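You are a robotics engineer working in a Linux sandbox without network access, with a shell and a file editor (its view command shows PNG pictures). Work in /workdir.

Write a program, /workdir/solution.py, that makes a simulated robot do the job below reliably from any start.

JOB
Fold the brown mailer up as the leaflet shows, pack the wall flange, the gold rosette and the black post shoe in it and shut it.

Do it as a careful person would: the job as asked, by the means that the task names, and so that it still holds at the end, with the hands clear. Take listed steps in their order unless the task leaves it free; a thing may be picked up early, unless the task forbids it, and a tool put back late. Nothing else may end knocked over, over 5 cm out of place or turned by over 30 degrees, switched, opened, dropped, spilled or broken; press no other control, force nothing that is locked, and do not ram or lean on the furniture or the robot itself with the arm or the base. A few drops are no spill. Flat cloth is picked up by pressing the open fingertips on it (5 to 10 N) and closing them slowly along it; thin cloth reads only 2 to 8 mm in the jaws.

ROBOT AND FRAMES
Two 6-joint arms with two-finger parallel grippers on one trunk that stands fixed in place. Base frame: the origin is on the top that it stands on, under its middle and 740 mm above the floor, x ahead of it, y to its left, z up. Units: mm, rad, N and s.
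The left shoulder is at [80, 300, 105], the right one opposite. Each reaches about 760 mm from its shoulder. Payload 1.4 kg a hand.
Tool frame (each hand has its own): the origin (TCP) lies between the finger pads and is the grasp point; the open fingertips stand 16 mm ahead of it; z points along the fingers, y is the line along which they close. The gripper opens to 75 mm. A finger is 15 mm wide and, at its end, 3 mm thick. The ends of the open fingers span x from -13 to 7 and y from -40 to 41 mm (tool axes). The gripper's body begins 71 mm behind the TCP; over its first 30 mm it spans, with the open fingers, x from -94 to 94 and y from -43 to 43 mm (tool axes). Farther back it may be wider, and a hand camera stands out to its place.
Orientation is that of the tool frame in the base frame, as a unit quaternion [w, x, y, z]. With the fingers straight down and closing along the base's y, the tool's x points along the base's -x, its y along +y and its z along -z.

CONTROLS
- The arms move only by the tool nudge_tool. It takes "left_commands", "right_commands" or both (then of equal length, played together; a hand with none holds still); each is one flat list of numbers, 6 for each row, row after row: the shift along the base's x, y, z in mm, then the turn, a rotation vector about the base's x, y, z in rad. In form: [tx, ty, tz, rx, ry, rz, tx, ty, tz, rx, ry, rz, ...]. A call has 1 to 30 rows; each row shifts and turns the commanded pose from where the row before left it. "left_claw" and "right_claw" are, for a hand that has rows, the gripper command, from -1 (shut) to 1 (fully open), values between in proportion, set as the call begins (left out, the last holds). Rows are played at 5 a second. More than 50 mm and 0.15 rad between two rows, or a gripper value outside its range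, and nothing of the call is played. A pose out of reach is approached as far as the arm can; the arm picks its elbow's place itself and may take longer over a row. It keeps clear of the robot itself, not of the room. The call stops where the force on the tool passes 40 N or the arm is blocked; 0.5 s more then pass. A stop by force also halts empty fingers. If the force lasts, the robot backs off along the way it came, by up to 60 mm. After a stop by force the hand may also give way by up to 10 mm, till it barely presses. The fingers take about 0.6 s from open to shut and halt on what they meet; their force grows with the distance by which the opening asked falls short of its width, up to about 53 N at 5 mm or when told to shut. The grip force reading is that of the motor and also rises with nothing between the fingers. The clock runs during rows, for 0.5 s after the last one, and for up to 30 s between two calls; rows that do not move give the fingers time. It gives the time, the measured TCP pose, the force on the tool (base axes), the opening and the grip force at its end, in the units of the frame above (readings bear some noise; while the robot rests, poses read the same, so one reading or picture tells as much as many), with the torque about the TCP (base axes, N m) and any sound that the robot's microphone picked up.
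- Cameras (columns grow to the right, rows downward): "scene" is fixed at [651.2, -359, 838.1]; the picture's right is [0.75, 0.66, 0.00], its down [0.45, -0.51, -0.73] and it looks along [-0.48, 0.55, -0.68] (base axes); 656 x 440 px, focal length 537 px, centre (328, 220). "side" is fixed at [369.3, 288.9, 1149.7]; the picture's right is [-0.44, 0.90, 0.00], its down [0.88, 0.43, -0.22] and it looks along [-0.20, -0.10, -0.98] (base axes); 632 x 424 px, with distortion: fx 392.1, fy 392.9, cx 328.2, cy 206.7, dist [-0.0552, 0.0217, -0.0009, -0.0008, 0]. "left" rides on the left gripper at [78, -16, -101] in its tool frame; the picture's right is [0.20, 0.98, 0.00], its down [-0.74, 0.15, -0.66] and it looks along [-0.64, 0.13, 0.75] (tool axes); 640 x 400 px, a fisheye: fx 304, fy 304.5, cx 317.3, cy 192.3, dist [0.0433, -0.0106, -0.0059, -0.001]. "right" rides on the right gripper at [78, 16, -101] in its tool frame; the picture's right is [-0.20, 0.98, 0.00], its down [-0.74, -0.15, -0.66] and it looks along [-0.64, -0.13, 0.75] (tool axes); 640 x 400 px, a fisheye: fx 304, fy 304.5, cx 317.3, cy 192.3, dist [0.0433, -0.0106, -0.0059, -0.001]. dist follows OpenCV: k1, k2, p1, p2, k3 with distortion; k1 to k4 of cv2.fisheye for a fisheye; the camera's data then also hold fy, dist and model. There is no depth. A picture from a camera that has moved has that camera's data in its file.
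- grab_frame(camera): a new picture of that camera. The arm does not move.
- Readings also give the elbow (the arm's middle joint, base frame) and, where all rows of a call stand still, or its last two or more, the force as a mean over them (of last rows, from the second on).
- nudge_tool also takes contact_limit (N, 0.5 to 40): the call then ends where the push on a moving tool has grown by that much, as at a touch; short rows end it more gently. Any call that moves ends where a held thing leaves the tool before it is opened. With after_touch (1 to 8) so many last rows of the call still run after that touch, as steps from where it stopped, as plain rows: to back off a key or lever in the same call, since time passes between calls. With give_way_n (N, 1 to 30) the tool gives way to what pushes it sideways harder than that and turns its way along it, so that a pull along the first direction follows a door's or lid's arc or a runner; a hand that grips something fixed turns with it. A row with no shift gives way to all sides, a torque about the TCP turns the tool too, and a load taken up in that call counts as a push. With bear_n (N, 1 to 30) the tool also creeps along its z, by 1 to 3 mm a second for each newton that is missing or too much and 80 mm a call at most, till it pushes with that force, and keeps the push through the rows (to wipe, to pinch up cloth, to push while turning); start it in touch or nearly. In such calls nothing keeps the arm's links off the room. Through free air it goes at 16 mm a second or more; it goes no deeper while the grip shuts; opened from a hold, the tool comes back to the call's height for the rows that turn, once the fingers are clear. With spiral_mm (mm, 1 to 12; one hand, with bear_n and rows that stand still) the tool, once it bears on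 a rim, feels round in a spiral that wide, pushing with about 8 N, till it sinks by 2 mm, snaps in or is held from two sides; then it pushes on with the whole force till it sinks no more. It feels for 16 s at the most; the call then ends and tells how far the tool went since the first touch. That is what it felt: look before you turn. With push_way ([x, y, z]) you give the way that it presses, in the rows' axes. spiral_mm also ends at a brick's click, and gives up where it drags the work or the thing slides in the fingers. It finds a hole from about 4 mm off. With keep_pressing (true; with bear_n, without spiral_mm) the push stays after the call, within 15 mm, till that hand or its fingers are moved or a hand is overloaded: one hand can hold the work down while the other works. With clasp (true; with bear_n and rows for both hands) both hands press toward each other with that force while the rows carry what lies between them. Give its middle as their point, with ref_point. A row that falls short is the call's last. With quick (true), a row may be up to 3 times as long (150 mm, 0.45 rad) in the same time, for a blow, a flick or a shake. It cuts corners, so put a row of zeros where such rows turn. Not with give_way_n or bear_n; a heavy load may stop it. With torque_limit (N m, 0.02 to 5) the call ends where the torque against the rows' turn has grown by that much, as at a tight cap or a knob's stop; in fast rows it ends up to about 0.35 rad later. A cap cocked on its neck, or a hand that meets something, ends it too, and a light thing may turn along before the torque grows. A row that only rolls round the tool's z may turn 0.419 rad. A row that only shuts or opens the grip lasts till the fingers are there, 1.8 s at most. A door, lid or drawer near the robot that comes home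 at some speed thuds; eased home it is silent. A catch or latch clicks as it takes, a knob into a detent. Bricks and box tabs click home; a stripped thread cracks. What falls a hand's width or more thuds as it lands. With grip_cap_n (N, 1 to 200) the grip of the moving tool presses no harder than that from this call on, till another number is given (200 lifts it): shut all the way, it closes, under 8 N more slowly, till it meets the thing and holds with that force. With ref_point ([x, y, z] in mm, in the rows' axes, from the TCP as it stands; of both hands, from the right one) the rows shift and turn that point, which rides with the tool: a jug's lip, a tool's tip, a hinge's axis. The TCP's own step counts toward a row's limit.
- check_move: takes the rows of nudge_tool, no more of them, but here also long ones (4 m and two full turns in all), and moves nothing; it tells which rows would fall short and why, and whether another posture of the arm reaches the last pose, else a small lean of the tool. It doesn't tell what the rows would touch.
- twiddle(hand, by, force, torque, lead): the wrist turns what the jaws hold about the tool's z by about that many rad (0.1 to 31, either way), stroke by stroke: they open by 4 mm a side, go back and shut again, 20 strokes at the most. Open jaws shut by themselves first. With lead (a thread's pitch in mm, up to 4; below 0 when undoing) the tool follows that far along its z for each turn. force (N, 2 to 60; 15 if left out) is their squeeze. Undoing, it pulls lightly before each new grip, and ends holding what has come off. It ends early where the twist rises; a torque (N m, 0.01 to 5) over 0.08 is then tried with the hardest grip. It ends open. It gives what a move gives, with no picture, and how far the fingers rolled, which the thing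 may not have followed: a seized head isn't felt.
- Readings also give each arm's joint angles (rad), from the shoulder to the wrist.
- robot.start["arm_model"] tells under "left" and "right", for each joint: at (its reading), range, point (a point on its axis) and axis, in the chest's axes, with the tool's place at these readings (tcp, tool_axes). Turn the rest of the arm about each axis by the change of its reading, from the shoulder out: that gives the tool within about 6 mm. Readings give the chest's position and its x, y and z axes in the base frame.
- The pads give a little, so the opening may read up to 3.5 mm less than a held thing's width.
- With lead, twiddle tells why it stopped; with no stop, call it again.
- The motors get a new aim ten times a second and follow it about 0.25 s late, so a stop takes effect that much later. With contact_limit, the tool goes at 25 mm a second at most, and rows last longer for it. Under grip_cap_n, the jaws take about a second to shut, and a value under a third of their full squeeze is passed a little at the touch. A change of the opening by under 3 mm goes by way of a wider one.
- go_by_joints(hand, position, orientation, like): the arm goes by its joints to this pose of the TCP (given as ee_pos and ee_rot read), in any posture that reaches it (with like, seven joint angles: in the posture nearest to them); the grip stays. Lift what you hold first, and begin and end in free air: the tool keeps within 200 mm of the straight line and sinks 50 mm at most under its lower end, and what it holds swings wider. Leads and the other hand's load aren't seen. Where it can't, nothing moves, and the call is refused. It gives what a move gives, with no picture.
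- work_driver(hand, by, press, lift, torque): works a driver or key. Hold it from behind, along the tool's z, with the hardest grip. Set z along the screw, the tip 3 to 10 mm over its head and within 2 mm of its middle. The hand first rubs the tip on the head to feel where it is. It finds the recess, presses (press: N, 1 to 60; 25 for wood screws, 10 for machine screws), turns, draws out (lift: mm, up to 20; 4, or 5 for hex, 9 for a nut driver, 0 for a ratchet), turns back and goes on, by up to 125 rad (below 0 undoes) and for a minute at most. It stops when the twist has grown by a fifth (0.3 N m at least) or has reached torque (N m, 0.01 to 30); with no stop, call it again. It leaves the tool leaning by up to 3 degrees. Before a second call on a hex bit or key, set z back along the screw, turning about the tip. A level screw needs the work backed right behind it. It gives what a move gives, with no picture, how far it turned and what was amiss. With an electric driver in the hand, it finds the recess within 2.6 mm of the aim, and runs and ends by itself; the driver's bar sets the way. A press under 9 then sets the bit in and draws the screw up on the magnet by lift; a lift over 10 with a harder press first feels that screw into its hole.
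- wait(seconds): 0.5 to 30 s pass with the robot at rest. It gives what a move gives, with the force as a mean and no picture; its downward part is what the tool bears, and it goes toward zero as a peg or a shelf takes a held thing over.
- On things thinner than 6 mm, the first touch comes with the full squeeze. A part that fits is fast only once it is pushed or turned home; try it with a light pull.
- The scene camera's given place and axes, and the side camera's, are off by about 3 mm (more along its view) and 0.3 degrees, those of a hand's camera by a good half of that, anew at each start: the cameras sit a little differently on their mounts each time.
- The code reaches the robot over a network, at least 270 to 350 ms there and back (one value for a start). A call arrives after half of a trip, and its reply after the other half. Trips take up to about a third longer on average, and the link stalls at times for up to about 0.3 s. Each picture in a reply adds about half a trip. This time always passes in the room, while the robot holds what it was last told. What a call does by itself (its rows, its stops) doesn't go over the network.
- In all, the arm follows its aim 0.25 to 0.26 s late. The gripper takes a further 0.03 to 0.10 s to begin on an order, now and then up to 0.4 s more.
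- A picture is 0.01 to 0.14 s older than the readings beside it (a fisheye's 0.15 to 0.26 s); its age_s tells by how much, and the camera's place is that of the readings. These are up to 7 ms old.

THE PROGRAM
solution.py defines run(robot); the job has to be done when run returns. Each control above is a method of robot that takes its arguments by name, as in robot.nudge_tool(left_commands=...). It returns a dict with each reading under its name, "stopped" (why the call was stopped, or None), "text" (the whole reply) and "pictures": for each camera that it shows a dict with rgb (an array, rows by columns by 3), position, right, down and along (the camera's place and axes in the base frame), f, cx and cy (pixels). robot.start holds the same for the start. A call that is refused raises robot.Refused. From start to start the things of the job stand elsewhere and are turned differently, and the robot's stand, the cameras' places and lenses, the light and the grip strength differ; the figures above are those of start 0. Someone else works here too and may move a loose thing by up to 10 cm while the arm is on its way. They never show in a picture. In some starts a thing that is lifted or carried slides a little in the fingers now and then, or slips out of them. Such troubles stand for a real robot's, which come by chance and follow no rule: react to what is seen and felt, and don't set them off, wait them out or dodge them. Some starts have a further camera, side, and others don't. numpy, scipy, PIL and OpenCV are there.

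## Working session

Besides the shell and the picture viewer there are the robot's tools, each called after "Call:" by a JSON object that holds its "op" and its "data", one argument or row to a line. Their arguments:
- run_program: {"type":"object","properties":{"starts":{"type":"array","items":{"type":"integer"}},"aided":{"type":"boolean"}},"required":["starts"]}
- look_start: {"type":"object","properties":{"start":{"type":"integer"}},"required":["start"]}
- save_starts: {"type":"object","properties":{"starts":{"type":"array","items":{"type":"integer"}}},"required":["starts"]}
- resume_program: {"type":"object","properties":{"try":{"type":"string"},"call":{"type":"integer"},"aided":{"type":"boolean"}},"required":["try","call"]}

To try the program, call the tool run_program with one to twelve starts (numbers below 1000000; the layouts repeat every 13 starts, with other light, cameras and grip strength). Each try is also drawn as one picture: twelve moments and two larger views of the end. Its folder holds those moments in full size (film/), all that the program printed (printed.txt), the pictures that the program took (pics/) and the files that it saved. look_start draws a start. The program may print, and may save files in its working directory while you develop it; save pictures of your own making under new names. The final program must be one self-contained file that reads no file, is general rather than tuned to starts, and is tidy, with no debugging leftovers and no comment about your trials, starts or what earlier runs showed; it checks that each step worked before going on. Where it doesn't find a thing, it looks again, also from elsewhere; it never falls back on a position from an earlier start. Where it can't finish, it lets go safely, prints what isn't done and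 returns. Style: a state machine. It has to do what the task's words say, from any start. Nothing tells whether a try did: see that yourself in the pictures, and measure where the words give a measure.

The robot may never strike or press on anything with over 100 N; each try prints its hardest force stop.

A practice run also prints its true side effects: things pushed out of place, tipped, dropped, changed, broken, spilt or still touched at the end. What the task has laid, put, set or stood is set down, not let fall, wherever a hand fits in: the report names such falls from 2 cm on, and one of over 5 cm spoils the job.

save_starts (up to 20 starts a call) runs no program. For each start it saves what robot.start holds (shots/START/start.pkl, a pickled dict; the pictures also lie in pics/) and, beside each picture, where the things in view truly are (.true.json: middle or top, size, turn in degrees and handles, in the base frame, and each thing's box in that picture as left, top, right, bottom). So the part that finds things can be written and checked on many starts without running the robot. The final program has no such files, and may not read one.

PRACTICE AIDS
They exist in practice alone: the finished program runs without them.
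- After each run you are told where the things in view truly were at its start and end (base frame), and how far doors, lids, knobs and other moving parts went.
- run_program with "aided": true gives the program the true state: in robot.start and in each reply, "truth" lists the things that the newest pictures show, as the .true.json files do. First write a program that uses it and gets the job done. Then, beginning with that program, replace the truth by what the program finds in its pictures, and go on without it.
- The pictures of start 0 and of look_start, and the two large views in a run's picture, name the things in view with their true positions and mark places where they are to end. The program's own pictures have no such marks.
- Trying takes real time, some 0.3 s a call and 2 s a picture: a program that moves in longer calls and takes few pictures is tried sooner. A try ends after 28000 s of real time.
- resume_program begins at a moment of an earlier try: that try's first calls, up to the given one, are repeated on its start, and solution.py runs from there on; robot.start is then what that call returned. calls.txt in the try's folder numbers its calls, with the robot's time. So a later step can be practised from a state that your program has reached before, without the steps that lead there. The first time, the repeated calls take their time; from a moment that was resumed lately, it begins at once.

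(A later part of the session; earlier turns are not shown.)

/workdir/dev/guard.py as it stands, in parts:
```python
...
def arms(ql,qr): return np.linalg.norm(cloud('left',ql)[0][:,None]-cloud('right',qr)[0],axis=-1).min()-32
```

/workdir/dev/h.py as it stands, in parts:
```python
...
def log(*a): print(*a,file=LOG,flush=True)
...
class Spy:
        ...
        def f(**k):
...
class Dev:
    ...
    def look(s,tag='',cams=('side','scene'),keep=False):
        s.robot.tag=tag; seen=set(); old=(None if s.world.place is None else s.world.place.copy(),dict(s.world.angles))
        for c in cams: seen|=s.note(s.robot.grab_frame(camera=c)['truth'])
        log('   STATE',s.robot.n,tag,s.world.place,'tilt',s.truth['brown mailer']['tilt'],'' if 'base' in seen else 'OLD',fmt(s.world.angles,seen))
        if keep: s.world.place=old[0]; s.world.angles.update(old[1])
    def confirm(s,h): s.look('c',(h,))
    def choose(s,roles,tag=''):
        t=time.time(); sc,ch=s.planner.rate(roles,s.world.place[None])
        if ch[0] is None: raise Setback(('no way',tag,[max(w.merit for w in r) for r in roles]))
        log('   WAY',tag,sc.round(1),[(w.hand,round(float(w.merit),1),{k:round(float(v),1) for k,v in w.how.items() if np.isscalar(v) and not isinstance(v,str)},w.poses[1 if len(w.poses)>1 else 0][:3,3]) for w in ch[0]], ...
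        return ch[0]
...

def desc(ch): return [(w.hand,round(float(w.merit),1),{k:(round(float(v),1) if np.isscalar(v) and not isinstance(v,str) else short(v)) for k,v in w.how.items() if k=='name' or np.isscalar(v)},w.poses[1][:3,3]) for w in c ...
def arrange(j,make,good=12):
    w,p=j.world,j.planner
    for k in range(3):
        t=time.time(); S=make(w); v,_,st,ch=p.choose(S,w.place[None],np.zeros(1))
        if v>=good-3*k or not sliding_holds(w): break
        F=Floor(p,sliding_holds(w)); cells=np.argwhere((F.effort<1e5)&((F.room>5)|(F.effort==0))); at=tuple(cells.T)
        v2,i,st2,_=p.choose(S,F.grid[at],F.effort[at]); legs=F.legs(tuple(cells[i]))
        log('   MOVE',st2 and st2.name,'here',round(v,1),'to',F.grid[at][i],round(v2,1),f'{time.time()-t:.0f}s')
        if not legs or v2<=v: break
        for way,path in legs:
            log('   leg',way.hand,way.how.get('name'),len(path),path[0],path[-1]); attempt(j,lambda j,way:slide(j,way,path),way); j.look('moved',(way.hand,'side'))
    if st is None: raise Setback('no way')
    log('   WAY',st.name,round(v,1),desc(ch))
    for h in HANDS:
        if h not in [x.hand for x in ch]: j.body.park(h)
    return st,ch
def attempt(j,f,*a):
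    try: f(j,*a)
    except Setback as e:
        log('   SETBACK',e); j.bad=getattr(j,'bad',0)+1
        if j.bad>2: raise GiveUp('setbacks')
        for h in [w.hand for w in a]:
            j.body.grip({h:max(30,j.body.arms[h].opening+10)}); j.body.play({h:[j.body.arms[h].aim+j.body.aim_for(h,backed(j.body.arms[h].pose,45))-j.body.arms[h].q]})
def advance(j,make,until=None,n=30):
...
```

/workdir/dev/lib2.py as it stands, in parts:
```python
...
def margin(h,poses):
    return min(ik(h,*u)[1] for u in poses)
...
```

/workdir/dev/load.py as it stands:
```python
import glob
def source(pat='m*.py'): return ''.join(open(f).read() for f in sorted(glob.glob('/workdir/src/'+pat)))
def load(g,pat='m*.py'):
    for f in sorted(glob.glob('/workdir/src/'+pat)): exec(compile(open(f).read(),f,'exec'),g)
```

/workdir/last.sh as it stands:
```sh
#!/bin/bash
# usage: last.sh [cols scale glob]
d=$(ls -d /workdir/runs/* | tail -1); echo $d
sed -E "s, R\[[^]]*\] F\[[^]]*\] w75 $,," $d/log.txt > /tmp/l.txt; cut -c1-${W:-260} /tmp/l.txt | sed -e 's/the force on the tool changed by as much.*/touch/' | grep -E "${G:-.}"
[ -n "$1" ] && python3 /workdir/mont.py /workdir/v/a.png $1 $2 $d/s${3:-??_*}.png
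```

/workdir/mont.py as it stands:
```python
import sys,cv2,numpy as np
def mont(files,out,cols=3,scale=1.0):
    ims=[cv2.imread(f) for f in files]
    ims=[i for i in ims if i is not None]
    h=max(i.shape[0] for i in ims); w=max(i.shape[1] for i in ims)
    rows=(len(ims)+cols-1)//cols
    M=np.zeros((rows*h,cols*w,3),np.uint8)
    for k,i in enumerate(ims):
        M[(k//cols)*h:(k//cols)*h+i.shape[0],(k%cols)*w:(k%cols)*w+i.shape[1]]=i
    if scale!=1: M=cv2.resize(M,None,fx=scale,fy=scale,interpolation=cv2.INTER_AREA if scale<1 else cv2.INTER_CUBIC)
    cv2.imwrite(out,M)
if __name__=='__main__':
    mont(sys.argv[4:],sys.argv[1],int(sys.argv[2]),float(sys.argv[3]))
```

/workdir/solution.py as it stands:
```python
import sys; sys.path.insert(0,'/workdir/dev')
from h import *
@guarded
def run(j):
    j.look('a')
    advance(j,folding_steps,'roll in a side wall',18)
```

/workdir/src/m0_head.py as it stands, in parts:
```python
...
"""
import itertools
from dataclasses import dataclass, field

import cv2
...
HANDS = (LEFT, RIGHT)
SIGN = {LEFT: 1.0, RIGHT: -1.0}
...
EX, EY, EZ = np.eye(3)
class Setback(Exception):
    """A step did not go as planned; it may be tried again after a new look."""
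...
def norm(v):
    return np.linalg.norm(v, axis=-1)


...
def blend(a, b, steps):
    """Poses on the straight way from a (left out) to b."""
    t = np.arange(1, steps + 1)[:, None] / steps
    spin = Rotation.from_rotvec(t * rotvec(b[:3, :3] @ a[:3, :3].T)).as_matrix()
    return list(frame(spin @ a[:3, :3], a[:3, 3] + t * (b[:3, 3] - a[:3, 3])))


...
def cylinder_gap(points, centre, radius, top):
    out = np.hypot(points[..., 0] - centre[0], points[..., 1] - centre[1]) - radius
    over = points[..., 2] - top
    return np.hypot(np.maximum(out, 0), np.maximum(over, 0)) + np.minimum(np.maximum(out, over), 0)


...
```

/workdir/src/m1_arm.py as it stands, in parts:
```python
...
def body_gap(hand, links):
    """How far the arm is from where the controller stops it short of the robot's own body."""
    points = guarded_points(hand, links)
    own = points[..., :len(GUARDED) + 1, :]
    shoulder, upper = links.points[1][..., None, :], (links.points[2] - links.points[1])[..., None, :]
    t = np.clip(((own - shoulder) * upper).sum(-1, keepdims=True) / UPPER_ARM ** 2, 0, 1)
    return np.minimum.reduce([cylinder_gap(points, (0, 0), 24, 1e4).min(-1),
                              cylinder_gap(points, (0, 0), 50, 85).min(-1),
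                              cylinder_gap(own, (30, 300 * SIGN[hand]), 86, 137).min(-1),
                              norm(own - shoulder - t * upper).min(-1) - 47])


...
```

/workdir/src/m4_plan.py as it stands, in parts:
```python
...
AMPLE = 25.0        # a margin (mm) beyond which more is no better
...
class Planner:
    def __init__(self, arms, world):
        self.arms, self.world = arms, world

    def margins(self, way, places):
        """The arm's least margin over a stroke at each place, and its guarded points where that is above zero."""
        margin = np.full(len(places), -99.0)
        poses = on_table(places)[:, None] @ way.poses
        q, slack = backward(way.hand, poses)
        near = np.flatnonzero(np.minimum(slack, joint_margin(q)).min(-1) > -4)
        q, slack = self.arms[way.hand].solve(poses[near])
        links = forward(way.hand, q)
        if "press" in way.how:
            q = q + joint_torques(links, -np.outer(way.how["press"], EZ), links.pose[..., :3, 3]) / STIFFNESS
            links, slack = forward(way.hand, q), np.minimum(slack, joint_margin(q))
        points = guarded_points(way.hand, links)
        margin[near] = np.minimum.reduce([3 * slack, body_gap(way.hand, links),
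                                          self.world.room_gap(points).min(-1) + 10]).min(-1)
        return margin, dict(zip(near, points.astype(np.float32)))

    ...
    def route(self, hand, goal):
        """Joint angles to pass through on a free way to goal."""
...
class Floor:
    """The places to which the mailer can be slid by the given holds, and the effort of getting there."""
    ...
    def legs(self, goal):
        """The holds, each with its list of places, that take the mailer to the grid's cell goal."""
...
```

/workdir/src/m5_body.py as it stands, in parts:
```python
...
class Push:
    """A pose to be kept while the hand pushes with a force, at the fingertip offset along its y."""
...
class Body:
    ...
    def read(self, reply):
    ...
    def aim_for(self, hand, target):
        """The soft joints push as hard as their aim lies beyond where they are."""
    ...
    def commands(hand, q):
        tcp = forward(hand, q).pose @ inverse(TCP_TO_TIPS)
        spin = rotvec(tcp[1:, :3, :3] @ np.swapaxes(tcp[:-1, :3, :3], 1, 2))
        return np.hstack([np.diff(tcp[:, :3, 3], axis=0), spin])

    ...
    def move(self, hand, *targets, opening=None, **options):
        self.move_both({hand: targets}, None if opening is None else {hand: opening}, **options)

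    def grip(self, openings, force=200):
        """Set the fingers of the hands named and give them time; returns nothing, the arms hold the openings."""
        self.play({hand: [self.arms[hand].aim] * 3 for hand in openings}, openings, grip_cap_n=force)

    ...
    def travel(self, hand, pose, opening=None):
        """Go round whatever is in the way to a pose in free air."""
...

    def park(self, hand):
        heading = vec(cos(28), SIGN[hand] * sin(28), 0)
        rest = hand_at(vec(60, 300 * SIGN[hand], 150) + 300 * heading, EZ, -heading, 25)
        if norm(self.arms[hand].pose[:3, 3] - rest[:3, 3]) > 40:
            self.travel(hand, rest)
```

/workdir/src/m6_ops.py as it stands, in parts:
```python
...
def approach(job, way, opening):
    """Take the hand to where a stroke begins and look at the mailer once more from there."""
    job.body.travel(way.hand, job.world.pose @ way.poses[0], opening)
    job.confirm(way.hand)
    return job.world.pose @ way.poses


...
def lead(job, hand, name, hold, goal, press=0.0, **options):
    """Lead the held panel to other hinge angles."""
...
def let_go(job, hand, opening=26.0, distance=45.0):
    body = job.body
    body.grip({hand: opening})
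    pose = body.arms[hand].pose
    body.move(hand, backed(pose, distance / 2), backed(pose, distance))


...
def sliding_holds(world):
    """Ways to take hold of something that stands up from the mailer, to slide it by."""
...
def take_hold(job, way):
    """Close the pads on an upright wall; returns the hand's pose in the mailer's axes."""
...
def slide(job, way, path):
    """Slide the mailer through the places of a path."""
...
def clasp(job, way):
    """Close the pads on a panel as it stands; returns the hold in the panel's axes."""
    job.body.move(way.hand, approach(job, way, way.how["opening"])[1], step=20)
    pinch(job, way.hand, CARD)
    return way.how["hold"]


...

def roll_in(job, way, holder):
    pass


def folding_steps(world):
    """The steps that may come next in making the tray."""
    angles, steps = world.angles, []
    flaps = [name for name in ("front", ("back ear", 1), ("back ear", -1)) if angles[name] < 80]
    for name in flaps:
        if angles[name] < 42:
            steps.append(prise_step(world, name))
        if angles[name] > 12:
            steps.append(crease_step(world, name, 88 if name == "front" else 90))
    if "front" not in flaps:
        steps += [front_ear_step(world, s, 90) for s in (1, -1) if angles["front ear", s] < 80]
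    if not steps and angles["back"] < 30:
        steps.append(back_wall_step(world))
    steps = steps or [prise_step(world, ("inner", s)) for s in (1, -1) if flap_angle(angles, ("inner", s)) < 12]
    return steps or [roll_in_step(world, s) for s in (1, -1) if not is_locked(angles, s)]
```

Call:
{"op": "resume_program", "data": {
  "try": "036_start12",
  "call": 82,
  "aided": true
}}

```text
start 12: the program ran to its end; ended at 661 s after 194 calls; force stops 1, the hardest at 40 N; side effects: none; picture: runs/037_start12/film.png
truly, at the start (base frame, mm): brown mailer middle [132.0, -75.0, 2.0], turned -97.0 degrees; wall flange middle [171.0, -455.0, 24.0], turned -122.0 degrees; brown mailer inside top [136.0, -76.0, 3.0], turned -97.0 degrees; gold rosette middle [243.0, -500.0, 24.0], turned -122.0 degrees; black post shoe middle [315.0, -545.0, 23.0], turned -122.0 degrees; order board middle [243.0, -500.0, 8.0], turned -122.0 degrees; brown mailer left lid wing middle [326.0, 16.0, 2.0], turned to 0.0 degrees (shut 90.0, open 0.0); brown mailer left inner wall middle [157.0, 134.0, 2.0], turned to 0.0 degrees (shut 90.0, open 0.0); brown mailer left back ear middle [236.0, 33.0, 2.0], turned to 0.0 degrees (shut 90.0, open 0.0); brown mailer left wall top middle [152.0, 96.0, 2.0], turned to 0.0 degrees (shut 90.0, open 0.0); brown mailer left outer wall middle [148.0, 58.0, 2.0], turned to -0.0 degrees (shut 90.0, open 0.0); brown mailer right inner wall middle [108.0, -285.0, 2.0], turned to 0.0 degrees (shut 90.0, open 0.0); brown mailer right wall top middle [112.0, -247.0, 2.0], turned to 0.0 degrees (shut 90.0, open 0.0); brown mailer lid middle [314.0, -97.0, 2.0], turned to -0.0 degrees (shut 90.0, open 0.0); brown mailer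 tuck flap middle [400.0, -107.0, 2.0], turned to -0.0 degrees (shut 90.0, open 0.0); leaflet middle [540.0, -106.0, 133.0], turned -89.0 degrees
truly, at the end (base frame, mm): brown mailer middle [211.0, 85.0, 2.0], turned 74.0 degrees; wall flange middle [171.0, -455.0, 24.0], turned -122.0 degrees; brown mailer inside top [207.0, 86.0, 3.0], turned 74.0 degrees; gold rosette middle [243.0, -500.0, 24.0], turned -122.0 degrees; black post shoe middle [315.0, -545.0, 23.0], turned -122.0 degrees; brown mailer lid middle [36.0, 135.0, 2.0], turned to -0.0 degrees (shut 90.0, open 0.0); brown mailer right front ear middle [271.0, 167.0, 38.0], turned to 88.0 degrees (shut 90.0, open 0.0); brown mailer right outer wall middle [248.0, 214.0, 2.0], turned to -0.0 degrees (shut 90.0, open 0.0); brown mailer right wall top middle [258.0, 251.0, 2.0], turned to 0.4 degrees (shut 90.0, open 0.0); brown mailer tuck flap middle [-48.0, 158.0, 2.0], turned to 0.1 degrees (shut 90.0, open 0.0); brown mailer back wall middle [122.0, 110.0, 2.0], turned to 0.0 degrees (shut 90.0, open 0.0); brown mailer right inner wall middle [269.0, 288.0, 2.0], turned to 0.2 degrees (shut 90.0, open 0.0); brown mailer right back ear middle [150.0, 202.0, 27.0], turned to 87.7 degrees (shut 90.0, open 0.0); brown mailer left lid wing middle [5.0, 26.0, 2.0], turned to 1.1 degrees (shut 90.0, open 0.0); brown mailer right lid wing middle [67.0, 244.0, 2.0], turned to 0.3 degrees (shut 90.0, open 0.0); brown mailer left back ear middle [98.0, 16.0, 27.0], turned to 85.5 degrees (shut 90.0, open 0.0)
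truly, parts that move: brown mailer left lid wing turns from 90 (shut) to 0 (open) degrees: 0 at the start, 0 to 1.3 on the way, 1.1 at the end; brown mailer left inner wall turns from 90 (shut) to 0 (open) degrees: 0 at the start, 0 to 0 on the way, -0 at the end; brown mailer left back ear turns from 90 (shut) to 0 (open) degrees: 0 at the start, 0 to 151 on the way, 85.5 at the end; brown mailer left wall top turns from 90 (shut) to 0 (open) degrees: 0 at the start, -0.1 to 0 on the way, -0 at the end; brown mailer left outer wall turns from 90 (shut) to 0 (open) degrees: -0 at the start, -0 to 0.8 on the way, 0 at the end; brown mailer right inner wall turns from 90 (shut) to 0 (open) degrees: 0 at the start, 0 to 0.2 on the way, 0.2 at the end; brown mailer right wall top turns from 90 (shut) to 0 (open) degrees: 0 at the start, -0.1 to 0.4 on the way, 0.4 at the end; brown mailer lid turns from 90 (shut) to 0 (open) degrees: -0 at the start, -0.4 to 0.5 on the way, -0 at the end
```

```bash
cd /workdir; G='WAY|MOVE|leg|SETBACK|STOP|SOUND|STATE [0-9]+ (f|moved)|stopped' W=230 ./last.sh | sed -E "s/'(opening|approach|thickness|span)': [0-9.]+,? ?//g; s/array//g"
```

```text
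/workdir/runs/037_start12
   WAY prise up the back ear 21.8 [('right', 23.7, {'name': 'RBe', 'roll': 46.0}, ([121.,  86.,   3.]))]
   STATE 16 f [ 151. -123.  -48.] tilt 0  RBe=36 LBe=86
   WAY fold the back ear 23.5 [('right', 20.0, {'name': 'RBe', 'first': 61.8, 'last': 150.9}, ([118.9,  86. ,  12.2]))]
   STATE 29 f [ 152. -124.  -48.] tilt 0  RBe=88 LBe=86
   MOVE prise up the front here -inf to [152. -25. -12.] 20.3 4s
   leg right ('back ear', 1) 4 [ 152. -124.  -48.] [152. -25. -12.]
   STATE 39 moved [155. -29. -12.] tilt 0  RBe=88 LBe=86
   WAY prise up the front 21.6 [('left', 23.7, {'name': 'front', 'roll': 46.0}, ([ 45., -93.,   3.]))]
   STATE 54 f [155. -29. -12.] tilt 0  front=8 RBe=88 LBe=86
   WAY prise up the front 21.6 [('left', 23.7, {'name': 'front', 'roll': 46.0}, ([ 45., -93.,   3.]))]
   STATE 67 f [156. -27. -12.] tilt 0  front=30 RBe=88 LBe=86
   WAY fold the front 22.3 [('right', 18.0, {'name': 'front', 'first': 56.0, 'last': 108.0}, ([ 45. , -97.3,  19. ]))]
   STATE 81 f [157. -24. -11.] tilt 0  front=59 RBe=88 LFe=-2 LBe=86
   WAY fold the front 14.5 [('left', 22.0, {'name': 'front', 'first': 95.3, 'last': 147.7}, ([-45. , -85. ,  35.3]))]
   STATE 95 f [157. -19. -10.] tilt 0  front=83 RBe=88 LFe=-16 LBe=86
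   WAY fold in a front ear 20.6 [('right', 17.0, {'name': 'RFe', 'last': 95.0, }, ([129. , -61.6,  40.7])), ('left', 25.0, {}, ([  0., 180.,   3.]))]
   STATE 114 f [157. -19. -10.] tilt 0  front=83 RFe=54 RBe=88 LFe=-16? LBe=86? Lw=1
   WAY fold in a front ear 14.8 [('right', 10.0, {'name': 'RFe', 'last': 150.9, }, ([115. , -33.9,  44. ])), ('left', 21.9, {}, ([  0., 180.,   3.]))]
   SETBACK a move was stopped
   STATE 126 f [156. -16. -10.] tilt 0  front=83 RFe=54 RBe=88 LFe=-16? LBe=86 Lw=1
   WAY fold in a front ear 14.8 [('right', 10.0, {'name': 'RFe', 'last': 150.9, }, ([115. , -33.9,  44. ])), ('left', 21.9, {}, ([  0., 180.,   3.]))]
   SETBACK a move was stopped
   STATE 139 f [156. -13. -10.] tilt 0  front=83 RFe=54 RBe=88 LFe=-16? LBe=86 Lw=1
   WAY fold in a front ear 14.8 [('right', 10.0, {'name': 'RFe', 'last': 150.9, }, ([115. , -34. ,  44.1])), ('left', 21.9, {}, ([  0., 180.,   3.]))]
   STATE 159 f [157. -13. -10.] tilt 0  front=83 RFe=88 RBe=88 LFe=-16? LBe=86 Lw=1
   MOVE fold in a front ear here -inf to [211.  86.  74.] 18.3 10s
   leg right front 8 [157. -13. -10.] [211.  86.  74.]
   STATE 170 moved [211.  85.  74.] tilt 0  front=83 RFe=88 RBe=88 LFe=-16 LBe=86 Lw=1?
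   WAY fold in a front ear 20.2 [('right', 17.0, {'name': 'LFe', 'last': 95.0, }, ([-127.7,  -70.5,   39.6])), ('left', 21.9, {}, ([135.,   0.,   3.]))]
   STATE 189 f [211.  85.  74.] tilt 0  front=83 RFe=88 RBe=88 LFe=54 LBe=86 Lw=1?
   WAY fold in a front ear 19.4 [('left', 16.8, {'name': 'LFe', 'last': 150.9, }, ([-115.1,  -33.9,   43.9])), ('right', 25.0, {}, ([  0., 180.,   3.]))]
   SETBACK a move was stopped
STOP GiveUp('setbacks') [('h.py', 69), ('solution.py', 6), ('h.py', 102), ('h.py', 95)]
```

```bash
cd /workdir; awk '/^(4[0-9]|5[0-1]|8[2-9]|9[0-2]|11[5-9]|12[01]|19[0-4]) /' runs/037_start12/log.txt | cut -c1-330; python3 mont.py v/a.png 3 0.8 runs/037_start12/s043_*.png runs/037_start12/s052_*.png runs/037_start12/s094_*.png runs/037_start12/s095_*.png runs/037_start12/s193_*.png runs/037_start12/s194_*.png; ls runs/037_start12/s04*
```

```text
40 R (257,-355,149.2)(250,-378,149.0) up(-0.41,0.11,0.90) F(3,-0,1) w24.6 
41 L (44,-59,50.4)(44,-133,50.6) up(0.00,0.00,1.00) F(-3,5,-2) w74.7 
42 L (44,-56,46.4)(44,-130,46.1) up(0.01,-0.00,1.00) F(3,-5,1) w74.7 
44 L (46,-55,2.3)(46,-129,-0.0) up(-0.00,-0.03,1.00) F(1,-1,2) w74.7 
45 L (46,-55,-0.4)(46,-129,-3.6) up(0.01,-0.04,1.00) F(-3,5,21) w74.1 
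46 L (45,-54,-1.0)(45,-127,-3.3) up(0.01,-0.03,1.00) F(1,-3,24) w72.9 
47 L (46,-55,-0.4)(46,-128,-2.6) up(0.01,-0.03,1.00) F(-1,-2,25) w72.8 
48 L (44,-54,0.9)(45,-92,37.3) up(0.01,0.70,0.72) F(-0,-2,12) w52.2 
50 L (46,-56,4.8)(46,-107,59.7) up(0.01,0.73,0.68) F(0,-1,-1) w75.0 
51 L (45,-29,44.1)(45,-81,97.6) up(0.01,0.71,0.70) F(0,-1,-1) w75.1 
82 R (251,-359,150.9)(243,-384,150.8) up(-0.42,0.12,0.90) F(-3,-1,-2) w26.4 
83 L (-41,-59,75.2)(-41,-97,78.7) up(-0.00,0.09,1.00) F(-1,3,0) w37.7 
85 L (-43,-63,37.7)(-43,-101,41.2) up(-0.00,0.09,1.00) F(0,-0,0) w37.7 
86 L (-44,-71,39.0)(-44,-85,40.1) up(0.00,0.08,1.00) F(2,2,4) w14.8 
87 L (-44,-51,45.5)(-44,-53,45.7) up(-0.00,0.09,1.00) F(1,-4,2) w2.2 
88 L (-35,-20,32.5)(-35,-21,34.6) up(-0.03,0.85,0.53) F(2,2,7) w2.5 
90 L (-43,-53,47.1)(-43,-55,47.0) up(0.01,-0.04,1.00) F(-2,4,-2) w2.1 
91 L (-43,-43,47.8)(-43,-69,46.9) up(0.00,-0.03,1.00) F(-0,0,-0) w25.9 
92 L (-42,-42,90.1)(-42,-68,89.0) up(0.01,-0.04,1.00) F(-1,1,-1) w25.9 
115 L (2,205,63.6)(2,155,63.8) up(-0.43,0.01,0.90) F(-0,1,-1) w50.0 
117 L (2,207,6.4)(2,157,6.4) up(-0.42,-0.00,0.91) F(-4,0,13) w50.0 
118 L (-0,206,5.1)(-0,156,5.2) up(-0.42,0.00,0.91) F(-1,0,13) w50.0 {'left hand out of reach, approached as far as the arm can': "row 3 (row 3: the arm would meet the robot's body; short by 13.0 mm and 0.052 rad)"}
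119 R (101,-28,90.3)(131,-48,87.4) up(0.00,-0.14,0.99) F(-0,-0,1) w36.5 
120 R (100,-33,131.5)(130,-53,128.6) up(0.01,-0.13,0.99) F(-0,0,-2) w36.5 
121 L (1,211,5.5)(0,151,5.6) up(-0.42,0.00,0.91) F(1,-0,9) w59.9 
190 R (19,199,65.4)(-15,164,64.9) up(-0.02,0.00,1.00) F(4,1,2) w49.3 
192 R (19,198,11.5)(-16,163,11.2) up(-0.02,0.01,1.00) F(1,0,1) w49.3 {'right hand out of reach, approached as far as the arm can': "row 6 (row 6: the arm would meet the robot's body; short by 5.0 mm and 0.0 rad)"}
runs/037_start12/s043_left_c.png
```

View /workdir/v/a.png

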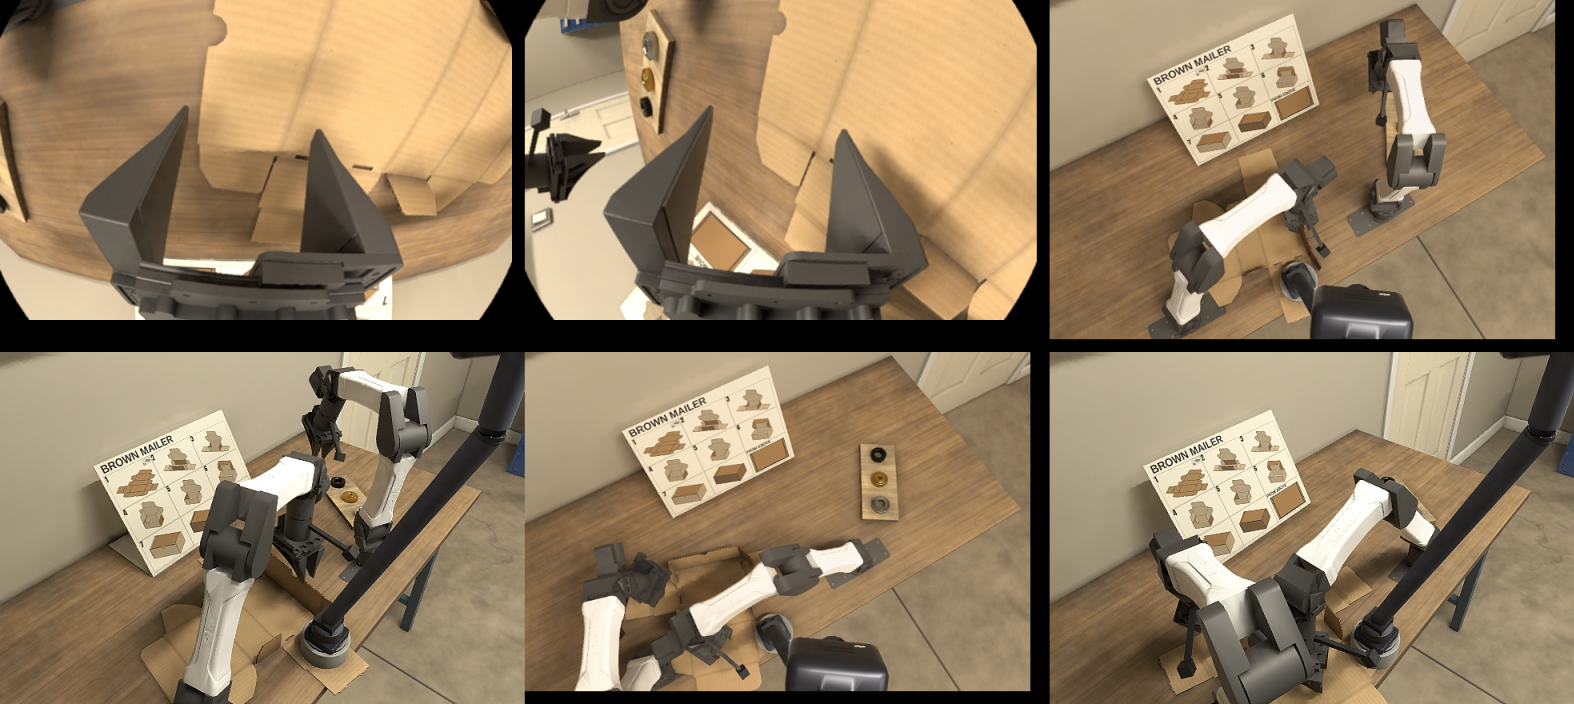

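```bash
cd /workdir; grep -l check_move runs/*/solution.py; f=$(grep -l check_move runs/*/solution.py | tail -1); grep -n -B3 -A8 check_move $f | head -60; d=$(dirname $f); ls $d; head -c 1500 $d/log.txt
```

```text
runs/002_start11/solution.py
runs/018_start1/solution.py
runs/025_start12/solution.py
11-        n0=len(P); P+=[(p+d*k,T) for k in range(1,31-n0)]
12-        rows=[]
13-        for u in P: rows+=list(u[0]-c[0])+list(rv(u[1]@c[1].T)); c=u
14:        try: r=robot.check_move(**{h+'_commands':[float(x) for x in rows]})
15-        except robot.Refused as e: log('ref',e); return
16-        out.append((h,P,n0,r['text'],other)); return 1
17-    h=L; b.to(R,(np.array([200,-520,140.]),tool(-55,20))); b.to(L,(np.array([330,200,120.]),tool(-20,10)))
18-    while len(out)<300:
19-        az=rng.uniform(-1.2,.8); u=np.array([np.cos(az),np.sin(az),0]); T=tool(rng.uniform(-180,180),rng.uniform(-50,50),rng.uniform(-40,40))
20-        p=u*rng.uniform(230,260)+[60,300,rng.uniform(15,160)]
21-        if min(ik(h,p-u*k,T)[1] for k in (0,60,120))<.03: continue
22-        probe(h,p,T,-u*8,None)
calls.pkl
calls.txt
film.png
guard.pkl
log.txt
printed.txt
solution.py
1/1 R[ 206.4 -516.9  140.3] F[-1  0 -1] w75 
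2/2 L[330.1 201.4 125.1] F[2 0 2] w75 
3/3 R[ 301.4 -250.8  119.6] F[-1  0  0] w75 
4/4 R[ 252.5 -101.9   71.8] F[-1 -1  0] w75 
5/5 R[ 251.5 -101.9   68.7] F[ 0 -2 -1] w75 
6/6 R[252.  -89.6  71.6] F[ 0 -1  1] w75 
7/7 R[278.6 -99.4  72.7] F[-1  0 -1] w75 
```

```bash
cd /workdir; python3 - <<'E'
import pickle
o=pickle.load(open('runs/025_start12/guard.pkl','rb'))
print(len(o))
seen=0
for x in o[:60:12]: print(repr(x[3])[:900]); print()
for x in o:
    if 'short' not in x[3]: print(repr(x[3])); break
E
cat dev/guard.py; grep -n -A3 check_move runs/002_start11/printed.txt | head -20; grep -n -i "check" runs/002_start11/solution.py; head -c 1200 runs/002_start11/printed.txt
```

```text
660
"left hand would fall short: row 11, 12, 13, 14, 15, 16, 17, 18, 19, 20, 21, 22, 23, 24, 25, 26, 27, 28, 29, 30 (row 11: the arm would meet the robot's body; short by 9.0 mm and 0.0 rad; no clear posture reaches the last pose from here)"

"left hand would fall short: row 23, 24, 25, 26, 27, 28, 29, 30 (row 23: the arm would meet the robot's body; short by 4.0 mm and 0.0 rad; no clear posture reaches the last pose from here)"

"left hand would fall short: row 22, 23, 24, 25, 26, 27, 28, 29, 30 (row 22: the arm would meet the robot's body; short by 8.0 mm and 0.0 rad; no clear posture reaches the last pose from here)"

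"left hand would fall short: row 23, 24, 25, 26, 27, 28, 29, 30 (row 23: the arm would meet the robot's body; short by 4.0 mm and 0.0 rad; no clear posture reaches the last pose from here)"

"left hand would fall short: row 20, 21, 22, 23, 24, 25, 26, 27, 28, 29, 30 (row 20: the arm would meet the robot's body; short by 4.0 mm and 0.0 rad; no clear posture reaches the last pose from here)"

'every row is in reach'
import numpy as np
from kin import *
HP=np.array([[10,42,10],[0,-48,8],[-120,42,-90],[-3,75,-70],[-72,72,-61],[-131,-30,-78],[7,-68,-67],[-74,-83,-77],[100,-19,-130],[75,-26,-75],[-85,-16,-120],[32,-16,-148],[-44,0,-30.]])
def cloud(h,q):
    f=fk(h,q,True); return np.vstack([f['p']+(HP*[1,SIGN[h],1])@f['T'].T,f['w'],[f['j4']+(f['el']-f['j4'])*t for t in (0,.2,.4,.6,.8,1)]]),f
def cyl(P,c,h,R):
    a=np.hypot(P[:,0]-c[0],P[:,1]-c[1])-R; b=P[:,2]-h
    return (np.hypot(np.maximum(a,0),np.maximum(b,0))+np.minimum(np.maximum(a,b),0)).min()
def body(h,q):
    P,f=cloud(h,q); H=P[:len(HP)+1]; d=f['el']-f['sh']; t=np.clip((H-f['sh'])@d/(d@d),0,1)
    return min(cyl(P,(0,0),1e4,24),cyl(P,(0,0),85,50),cyl(H,(30,300*SIGN[h]),137,86),np.linalg.norm(H-f['sh']-t[:,None]*d,axis=1).min()-47)
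def arms(ql,qr): return np.linalg.norm(cloud('left',ql)[0][:,None]-cloud('right',qr)[0],axis=-1).min()-32
16:    r=robot.check_move(left_commands=[-50,-50,0,0,0,0]*8); print('dt',time.time()-t); show(r)
/workdir/runs/002_start11 ['.link', 'solution.py', 'printed.txt', 'pics'] 3.13.15 (main, Aug  5 2026, 12:25:43) [GCC 15.3.0]
['Refused', 'start']
dt 1.4448692798614502
{'stopped': None, 'text': '..', 'time_s': 1.1, 'left_ee_pos': [367.7, 295.3, 160.5], 'left_ee_rot': [-0.006, 0.002, 1.0, -0.002], 'left_ft_force': [0.1, 0.0, -0.5], 'left_ft_torque': [0.02, -0.01, -0.01], 'left_gripper_width': 0.0, 'left_grip_force': 37.2, 'left_joint angles': [0.01, 0.333, 0.0, 1.295, 1.525, 1.566, 0.009], 'left_elbow': [162.3, 298.3, 354.3], 'left hand out of reach, approached as far as the arm can': 'row 2 (row 2: joint 4 at its end (1 is at the shoulder); short by 18.0 mm and 0.0 rad)', 'right_ee_pos': [374.9, -296.9, 151.8], 'right_ee_rot': [-0.019, 0.001, 1.0, 0.002], 'right_ft_force': [-0.8, -0.8, -0.9], 'right_ft_torque': [-0.04, -0.02, -0.02], 'right_gripper_width': 74.9, 'right_grip_force': 0.1, 'right_joint angles': [0.007, 0.384, 0.0, 1.265, 1.529, 1.566, 0.009], 'right_elbow': [177.3, -298.7, 350.5], 'right hand out of reach, approached as far as the arm can': 'row 2 (row 2: joint 4 at its end (1 is at the shoulder); short by 31.0 mm and 0.0 rad)', "left joints allow a turn about the too
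```

```bash
cd /workdir; python3 - <<'E'
s=open('src/m5_body.py').read()
s=s.replace('''    def park(self, hand):''','''    def refused(self, ways, pose):
        """Asks the controller about strokes at the mailer's pose, the holder's first; returns one that falls short."""
        paths, owners = {}, []
        for way in ways:
            goal = self.aim_for(way.hand, pose @ way.poses[0])
            stops = np.array([self.arms[way.hand].aim, *self.planner.route(way.hand, goal)])
            paths[way.hand] = [np.array([np.interp(t, range(len(stops)), joint) for joint in stops.T])
                               for t in np.linspace(0, len(stops) - 1, 7)]
        owners = [None] * 7
        for way in ways[::-1]:
            for key, press in zip(pose @ way.poses, way.how.get("press", itertools.repeat(0))):
                aim = self.aim_for(way.hand, Push(key, -press * EZ))
                for hand, path in paths.items():
                    path.append(aim if hand == way.hand else path[-1])
                owners.append(way)
        try:
            text = self.robot.check_move(**{hand + "_commands": self.commands(hand, np.array(path)).ravel().tolist()
                                            for hand, path in paths.items()})["text"]
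        except self.robot.Refused:
            return None
        short = [int(row) for rows in re.findall(r"short: row ([\\d, ]+)", text) for row in re.findall(r"\\d+", rows)]
        return next((owners[row] for row in sorted(short) if owners[row]), None)

    def park(self, hand):''').replace("        paths, owners = {}, []\n","        paths = {}\n")
open('src/m5_body.py','w').write(s)
s=open('src/m0_head.py').read().replace('import itertools\n','import itertools\nimport re\n'); open('src/m0_head.py','w').write(s)
s=open('src/m6_ops.py').read()
s=s.replace('''def roll_in(job, way, holder):
    pass
''','''def roll_in(job, way, holder):
    body, world, hand, s = job.body, job.world, way.hand, way.how["s"]
    if "name" in holder.how:
        hold = clasp(job, holder)
        world.angles[holder.how["name"]] = 90
        lead(job, holder.hand, holder.how["name"], hold, {"back": world.angles["back"] + 1}, press=15)
        lead(job, holder.hand, holder.how["name"], hold, {"back": 90}, press=15)
    else:
        body.move(holder.hand, Push(world.pose @ take_hold(job, holder), -12 * EZ))
    job.peek(holder.hand)
    poses = approach(job, way, 0)
    for before, pose, opening in zip(poses, poses[1:-1], way.how["openings"][1:]):
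        body.move(hand, *blend(before, pose, 4), opening=opening, step=20)
        job.peek(holder.hand)
    body.grip({hand: 0}, 30)
    job.peek(holder.hand)
    let_go(job, hand, 40, 70)
    job.peek(holder.hand)
    body.move(holder.hand, body.arms[holder.hand].pose)
    let_go(job, holder.hand, holder.how["opening"])
''')
open('src/m6_ops.py','w').write(s)
s=open('dev/h.py').read()
s=s.replace("    def confirm(s,h)","    def peek(s,h): s.look('p',(h,'scene'),keep=True)\n    def confirm(s,h)")
old=s[s.index('def arrange('):s.index('def attempt(')]
new='''def arrange(j,make,good=12):
    w,p=j.world,j.planner; S=make(w); k=0
    for n in range(14):
        t=time.time(); v,_,st,ch=p.choose(S,w.place[None],np.zeros(1))
        if v<good-3*k and sliding_holds(w) and k<3:
            k+=1; F=Floor(p,sliding_holds(w)); cells=np.argwhere((F.effort<1e5)&((F.room>5)|(F.effort==0))); at=tuple(cells.T)
            v2,i,st2,_=p.choose(S,F.grid[at],F.effort[at]); legs=F.legs(tuple(cells[i]))
            log('   MOVE',st2 and st2.name,'here',round(v,1),'to',F.grid[at][i],round(v2,1),f'{time.time()-t:.0f}s')
            if legs and v2>v:
                for way,path in legs:
                    log('   leg',way.hand,way.how.get('name'),len(path),path[0],path[-1]); attempt(j,lambda j,way:slide(j,way,path),way); j.look('moved',(way.hand,'side'))
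                S=make(w); continue
        if st is None: raise Setback('no way')
        for h in HANDS:
            if h not in [x.hand for x in ch]: j.body.park(h)
        bad=j.body.refused(ch,w.pose)
        log('   REFUSED' if bad else '   WAY',st.name,round(v,1),desc(ch),j.robot.text[:170] if bad else '')
        if not bad: return st,ch
        bad.merit=-1
    raise Setback('all refused')
'''
s=s.replace(old,new).replace("s.n+=1\n","s.n+=1; s.text=r['text']\n")
s=s.replace("def desc(ch): return [(w.hand,round(float(w.merit),1),{k:(round(float(v),1) if np.isscalar(v) and not isinstance(v,str) else short(v)) for k,v in w.how.items() if k=='name' or np.isscalar(v)},w.poses[1][:3,3]) for w in ch]",
"def desc(ch): return ' | '.join(f'{w.hand} m{w.merit:.0f} '+' '.join(short(v) if k=='name' else f'{k}={v:.0f}' for k,v in w.how.items() if k=='name' or np.isscalar(v) and k not in('opening','approach','thickness','span'))+f' {w.poses[1][:3,3].round()}' for w in ch)")
open('dev/h.py','w').write(s)
E
grep -n "^27[01] " runs/037_start12/calls.txt
```

```text
270:270 640.4 s grab_frame
271:271 641.0 s grab_frame
```

Call:
{"op": "resume_program", "data": {
  "try": "037_start12",
  "call": 271,
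  "aided": true
}}

```text
start 12: the program ran to its end; ended at 728 s after 38 calls; force stops 0; side effects: fittings box lid is still touched; picture: runs/038_start12/film.png
truly, at the start (base frame, mm): brown mailer middle [132.0, -75.0, 2.0], turned -97.0 degrees; wall flange middle [171.0, -455.0, 24.0], turned -122.0 degrees; brown mailer inside top [136.0, -76.0, 3.0], turned -97.0 degrees; gold rosette middle [243.0, -500.0, 24.0], turned -122.0 degrees; black post shoe middle [315.0, -545.0, 23.0], turned -122.0 degrees; order board middle [243.0, -500.0, 8.0], turned -122.0 degrees; brown mailer left lid wing middle [326.0, 16.0, 2.0], turned to 0.0 degrees (shut 90.0, open 0.0); brown mailer left inner wall middle [157.0, 134.0, 2.0], turned to 0.0 degrees (shut 90.0, open 0.0); brown mailer left back ear middle [236.0, 33.0, 2.0], turned to 0.0 degrees (shut 90.0, open 0.0); brown mailer left wall top middle [152.0, 96.0, 2.0], turned to 0.0 degrees (shut 90.0, open 0.0); brown mailer left outer wall middle [148.0, 58.0, 2.0], turned to -0.0 degrees (shut 90.0, open 0.0); brown mailer right inner wall middle [108.0, -285.0, 2.0], turned to 0.0 degrees (shut 90.0, open 0.0); brown mailer right wall top middle [112.0, -247.0, 2.0], turned to 0.0 degrees (shut 90.0, open 0.0); brown mailer lid middle [314.0, -97.0, 2.0], turned to -0.0 degrees (shut 90.0, open 0.0); brown mailer tuck flap middle [400.0, -107.0, 2.0], turned to -0.0 degrees (shut 90.0, open 0.0); leaflet middle [540.0, -106.0, 133.0], turned -89.0 degrees
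truly, at the end (base frame, mm): brown mailer middle [197.0, 74.0, 2.0], turned 76.0 degrees; wall flange middle [171.0, -455.0, 24.0], turned -122.0 degrees; brown mailer inside top [193.0, 75.0, 3.0], turned 76.0 degrees; gold rosette middle [243.0, -500.0, 24.0], turned -122.0 degrees; black post shoe middle [315.0, -545.0, 23.0], turned -122.0 degrees; brown mailer lid middle [20.0, 118.0, 2.0], turned to -0.0 degrees (shut 90.0, open 0.0); brown mailer tuck flap middle [-64.0, 139.0, 2.0], turned to 0.1 degrees (shut 90.0, open 0.0); brown mailer back wall middle [108.0, 96.0, 2.0], turned to -0.0 degrees (shut 90.0, open 0.0); brown mailer left lid wing middle [-7.0, 8.0, 2.0], turned to 1.0 degrees (shut 90.0, open 0.0); brown mailer right lid wing middle [48.0, 228.0, 2.0], turned to 0.3 degrees (shut 90.0, open 0.0); brown mailer left back ear middle [86.0, 2.0, 27.0], turned to 85.5 degrees (shut 90.0, open 0.0); brown mailer right back ear middle [132.0, 189.0, 27.0], turned to 87.5 degrees (shut 90.0, open 0.0); brown mailer right wall top middle [239.0, 241.0, 2.0], turned to 0.4 degrees (shut 90.0, open 0.0); brown mailer right front ear middle [255.0, 158.0, 38.0], turned to 87.8 degrees (shut 90.0, open 0.0); brown mailer right inner wall middle [248.0, 278.0, 2.0], turned to 0.2 degrees (shut 90.0, open 0.0); brown mailer right outer wall middle [229.0, 204.0, 2.0], turned to 0.0 degrees (shut 90.0, open 0.0)
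truly, parts that move: brown mailer left lid wing turns from 90 (shut) to 0 (open) degrees: 0 at the start, 0 to 1.3 on the way, 1 at the end; brown mailer left inner wall turns from 90 (shut) to 0 (open) degrees: 0 at the start, 0 to 0 on the way, -0 at the end; brown mailer left back ear turns from 90 (shut) to 0 (open) degrees: 0 at the start, 0 to 85.6 on the way, 85.5 at the end; brown mailer left wall top turns from 90 (shut) to 0 (open) degrees: 0 at the start, -0.1 to 0 on the way, -0 at the end; brown mailer left outer wall turns from 90 (shut) to 0 (open) degrees: -0 at the start, -0 to 0.8 on the way, 0 at the end; brown mailer right inner wall turns from 90 (shut) to 0 (open) degrees: 0 at the start, 0 to 0.2 on the way, 0.2 at the end; brown mailer right wall top turns from 90 (shut) to 0 (open) degrees: 0 at the start, -0.1 to 0.4 on the way, 0.4 at the end; brown mailer lid turns from 90 (shut) to 0 (open) degrees: -0 at the start, -0 to 0.5 on the way, -0 at the end
```

```bash
cd /workdir; G='WAY|REFU|MOVE|leg|SETBACK|STOP|SOUND|STATE [0-9]+ (f|moved)|stopped' W=330 ./last.sh
```

```text
/workdir/runs/038_start12
   REFUSED fold in a front ear 19.4 left m17 LFe last=151 [-115.  -34.   44.] | right m25  [  0. 180.   3.] left hand would fall short: row 4, 5, 6, 7, 8, 9, 10, 11, 12, 13, 14, 15, 16 (row 4: the arm would meet the other arm; short by 121.0 mm and 0.489 rad; another posture of
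   WAY fold in a front ear 12.0 left m8 LFe last=151 [-115.  -34.   44.] | right m22  [45. 95.  3.] 
   SETBACK a move was stopped
   STATE 16 f [202.  74.  76.] tilt 0  front=83 RFe=88 RBe=88 LFe=54? LBe=86 Lw=1
   WAY fold in a front ear 12.0 left m17 LFe last=151 [-115.  -34.   44.] | right m25  [  0. 180.   3.] 
   SETBACK a move was stopped
   STATE 30 f [197.  74.  76.] tilt 0  front=83? RFe=88 RBe=88 LFe=54? LBe=86
   WAY fold in a front ear 12.1 left m8 LFe last=151 [-115.  -34.   44.] | right m25  [  0. 180.   3.] 
   SETBACK a move was stopped
STOP GiveUp('setbacks') [('h.py', 70), ('solution.py', 6), ('h.py', 107), ('h.py', 100)]
```

```bash
cd /workdir; cut -c1-300 runs/038_start12/log.txt | sed -n 3,40p
```

```text
   WAY fold in a front ear 12.0 left m8 LFe last=151 [-115.  -34.   44.] | right m22  [45. 95.  3.] 
5 R (60,113,65.8)(26,78,65.6) up(-0.31,0.30,0.90) F(-2,-1,-1) w49.2 
   STATE 6 c [211.  85.  74.] tilt 0  front=83 RFe=88 RBe=88 LFe=54? LBe=86 Lw=1
7 R (62,112,8.3)(28,77,8.0) up(-0.31,0.30,0.90) F(-0,1,5) w49.4 
8 R (59,114,5.7)(25,79,5.8) up(-0.29,0.29,0.91) F(-1,-0,14) w49.2 {'right hand out of reach, approached as far as the arm can': "row 5 (row 5: the arm would meet the robot's body; short by 6.0 mm and 0.017 rad)"}
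   SETBACK a move was stopped
9 L (156,-22,63.8)(114,21,64.9) up(0.32,0.29,0.90) F(0,-0,-1) w60.1 
10 L (171,-7,102.9)(129,35,104.3) up(0.31,0.29,0.91) F(-2,0,-2) w60.1 
11 R (61,116,5.6)(19,74,6.1) up(-0.28,0.29,0.91) F(-1,-0,14) w59.5 
12 R (38,124,8.5)(-5,83,12.6) up(-0.21,0.31,0.93) F(3,-1,1) w59.5 
   STATE 16 f [202.  74.  76.] tilt 0  front=83 RFe=88 RBe=88 LFe=54? LBe=86 Lw=1
   WAY fold in a front ear 12.0 left m17 LFe last=151 [-115.  -34.   44.] | right m25  [  0. 180.   3.] 
18 R (20,197,70.6)(-16,162,70.0) up(-0.03,0.01,1.00) F(-5,-1,-2) w50.4 
19 R (18,198,64.1)(-17,163,63.9) up(-0.00,-0.00,1.00) F(-0,1,1) w50.4 
   STATE 20 c [199.  72.  76.] tilt 0  front=83? RFe=88 RBe=88 LFe=54? LBe=86 Lw=1
21 R (21,198,5.4)(-14,162,5.1) up(-0.01,-0.00,1.00) F(0,-2,5) w50.2 
22 R (21,198,5.6)(-14,162,5.3) up(-0.01,-0.00,1.00) F(3,-0,5) w50.1 {'right hand out of reach, approached as far as the arm can': "row 1 (row 1: the arm would meet the robot's body; short by 15.0 mm and 0.035 rad)"}
   SETBACK a move was stopped
23 L (189,-26,104.0)(141,25,105.4) up(0.32,0.28,0.90) F(0,-1,-0) w70.1 
24 L (204,-12,145.1)(156,39,146.5) up(0.32,0.28,0.90) F(-1,1,-2) w70.1 
25 R (23,201,5.5)(-20,158,5.2) up(0.00,-0.01,1.00) F(1,-0,5) w60.4 
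26 R (28,202,40.3)(-15,159,39.9) up(-0.00,-0.01,1.00) F(-1,-1,-2) w60.4 
   STATE 30 f [197.  74.  76.] tilt 0  front=83? RFe=88 RBe=88 LFe=54? LBe=86
   WAY fold in a front ear 12.1 left m8 LFe last=151 [-115.  -34.   44.] | right m25  [  0. 180.   3.] 
32 R (33,211,100.9)(-2,176,95.1) up(-0.08,-0.08,0.99) F(4,1,1) w50.6 
33 R (17,200,71.0)(-19,164,70.5) up(-0.00,-0.01,1.00) F(4,0,1) w50.6 
   STATE 34 c [197.  74.  76.] tilt 0  front=83? RFe=88 RBe=88 LFe=54? LBe=86
35 R (19,201,5.8)(-17,166,5.3) up(-0.00,-0.01,1.00) F(1,-0,1) w50.5 
36 R (18,201,5.3)(-17,165,4.7) up(-0.01,-0.01,1.00) F(-1,-0,4) w50.5 {'right hand out of reach, approached as far as the arm can': "row 1 (row 1: the arm would meet the robot's body; short by 9.0 mm and 0.017 rad)"}
   SETBACK a move was stopped
STOP GiveUp('setbacks') [('h.py', 70), ('solution.py', 6), ('h.py', 107), ('h.py', 100)]
   STATE 38 stop [197.  74.  76.] tilt 0  front=83? RFe=88 RBe=88 LFe=54? LBe=86
```

```bash
cd /workdir; python3 - <<'E'
s=open('src/m5_body.py').read()
old=s[s.index('    def refused(self, ways, pose):'):s.index('    def park(self, hand):')]
new='''    def can_reach(self, hand, targets):
        """Asks the controller whether it would take the arm through these targets."""
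        aims = np.array([self.arms[hand].aim] + [self.aim_for(hand, target) for target in targets])
        return "fall short" not in self.robot.check_move(**{hand + "_commands": self.commands(hand, aims).ravel().tolist()})["text"]

'''
s=s.replace(old,new); open('src/m5_body.py','w').write(s)
s=open('src/m0_head.py').read().replace('import re\n',''); open('src/m0_head.py','w').write(s)
s=open('src/m1_arm.py').read()
s=s.replace('''                              cylinder_gap(own, (30, 300 * SIGN[hand]), 86, 137).min(-1),
''','''                              cylinder_gap(own, (30, 300), 92, 137).min(-1),
                              cylinder_gap(own, (30, -300), 92, 137).min(-1),
'''); open('src/m1_arm.py','w').write(s)
s=open('src/m4_plan.py').read()
s=s.replace('''        self.arms, self.world = arms, world
''','''        self.arms, self.world = arms, world
        self.shunned = []       # hands and last poses of strokes that have failed
''').replace('''        return margin, dict(zip(near''','''        for hand, pose in self.shunned:
            if hand == way.hand:
                alike = norm((poses[:, -1] - pose)[:, :3].reshape(-1, 12) * np.tile((150, 150, 150, 1), 3)) < 35
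                margin[alike] = np.minimum(margin[alike], AMPLE) - 8
        return margin, dict(zip(near''')
open('src/m4_plan.py','w').write(s)
s=open('src/m6_ops.py').read()
s=s.replace('''    job.body.travel(way.hand, job.world.pose @ way.poses[0], opening)
    job.confirm(way.hand)
    return job.world.pose @ way.poses
''','''    job.busy[way.hand] = way
    job.body.travel(way.hand, job.world.pose @ way.poses[0], opening)
    job.confirm(way.hand)
    poses = job.world.pose @ way.poses
    if not job.body.can_reach(way.hand, [Push(pose, -press * EZ) for pose, press in zip(poses, way.how.get("press", [0] * 30))]):
        raise Setback("the stroke is out of reach")
    return poses
''')
open('src/m6_ops.py','w').write(s)
s=open('dev/h.py').read()
s=s.replace('''        bad=j.body.refused(ch,w.pose)
        log('   REFUSED' if bad else '   WAY',st.name,round(v,1),desc(ch),j.robot.text[:170] if bad else '')
        if not bad: return st,ch
        bad.merit=-1
''','''        log('   WAY',st.name,round(v,1),desc(ch)); return st,ch
''')
s=s.replace('''    try: f(j,*a)
''','''    j.busy={}
    try: f(j,*a)
''').replace("log('   SETBACK',e);","log('   SETBACK',e,j.robot.text[:170] if 'reach' in str(e) else ''); w=list(j.busy.values())[-1]; j.planner.shunned.append((w.hand,j.world.pose@w.poses[-1]));").replace("for h in [w.hand for w in a]:\n            j.body.grip","for h in list(j.busy)[::-1]:\n            j.body.grip").replace('j.bad>2','j.bad>4')
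open('dev/h.py','w').write(s)
E
sed -i 's/^    advance/    j.body.park(LEFT); j.body.park(RIGHT)\n    advance/' solution.py; cat solution.py
```

```text
import sys; sys.path.insert(0,'/workdir/dev')
from h import *
@guarded
def run(j):
    j.look('a')
    j.body.park(LEFT); j.body.park(RIGHT)
    advance(j,folding_steps,'roll in a side wall',18)
```

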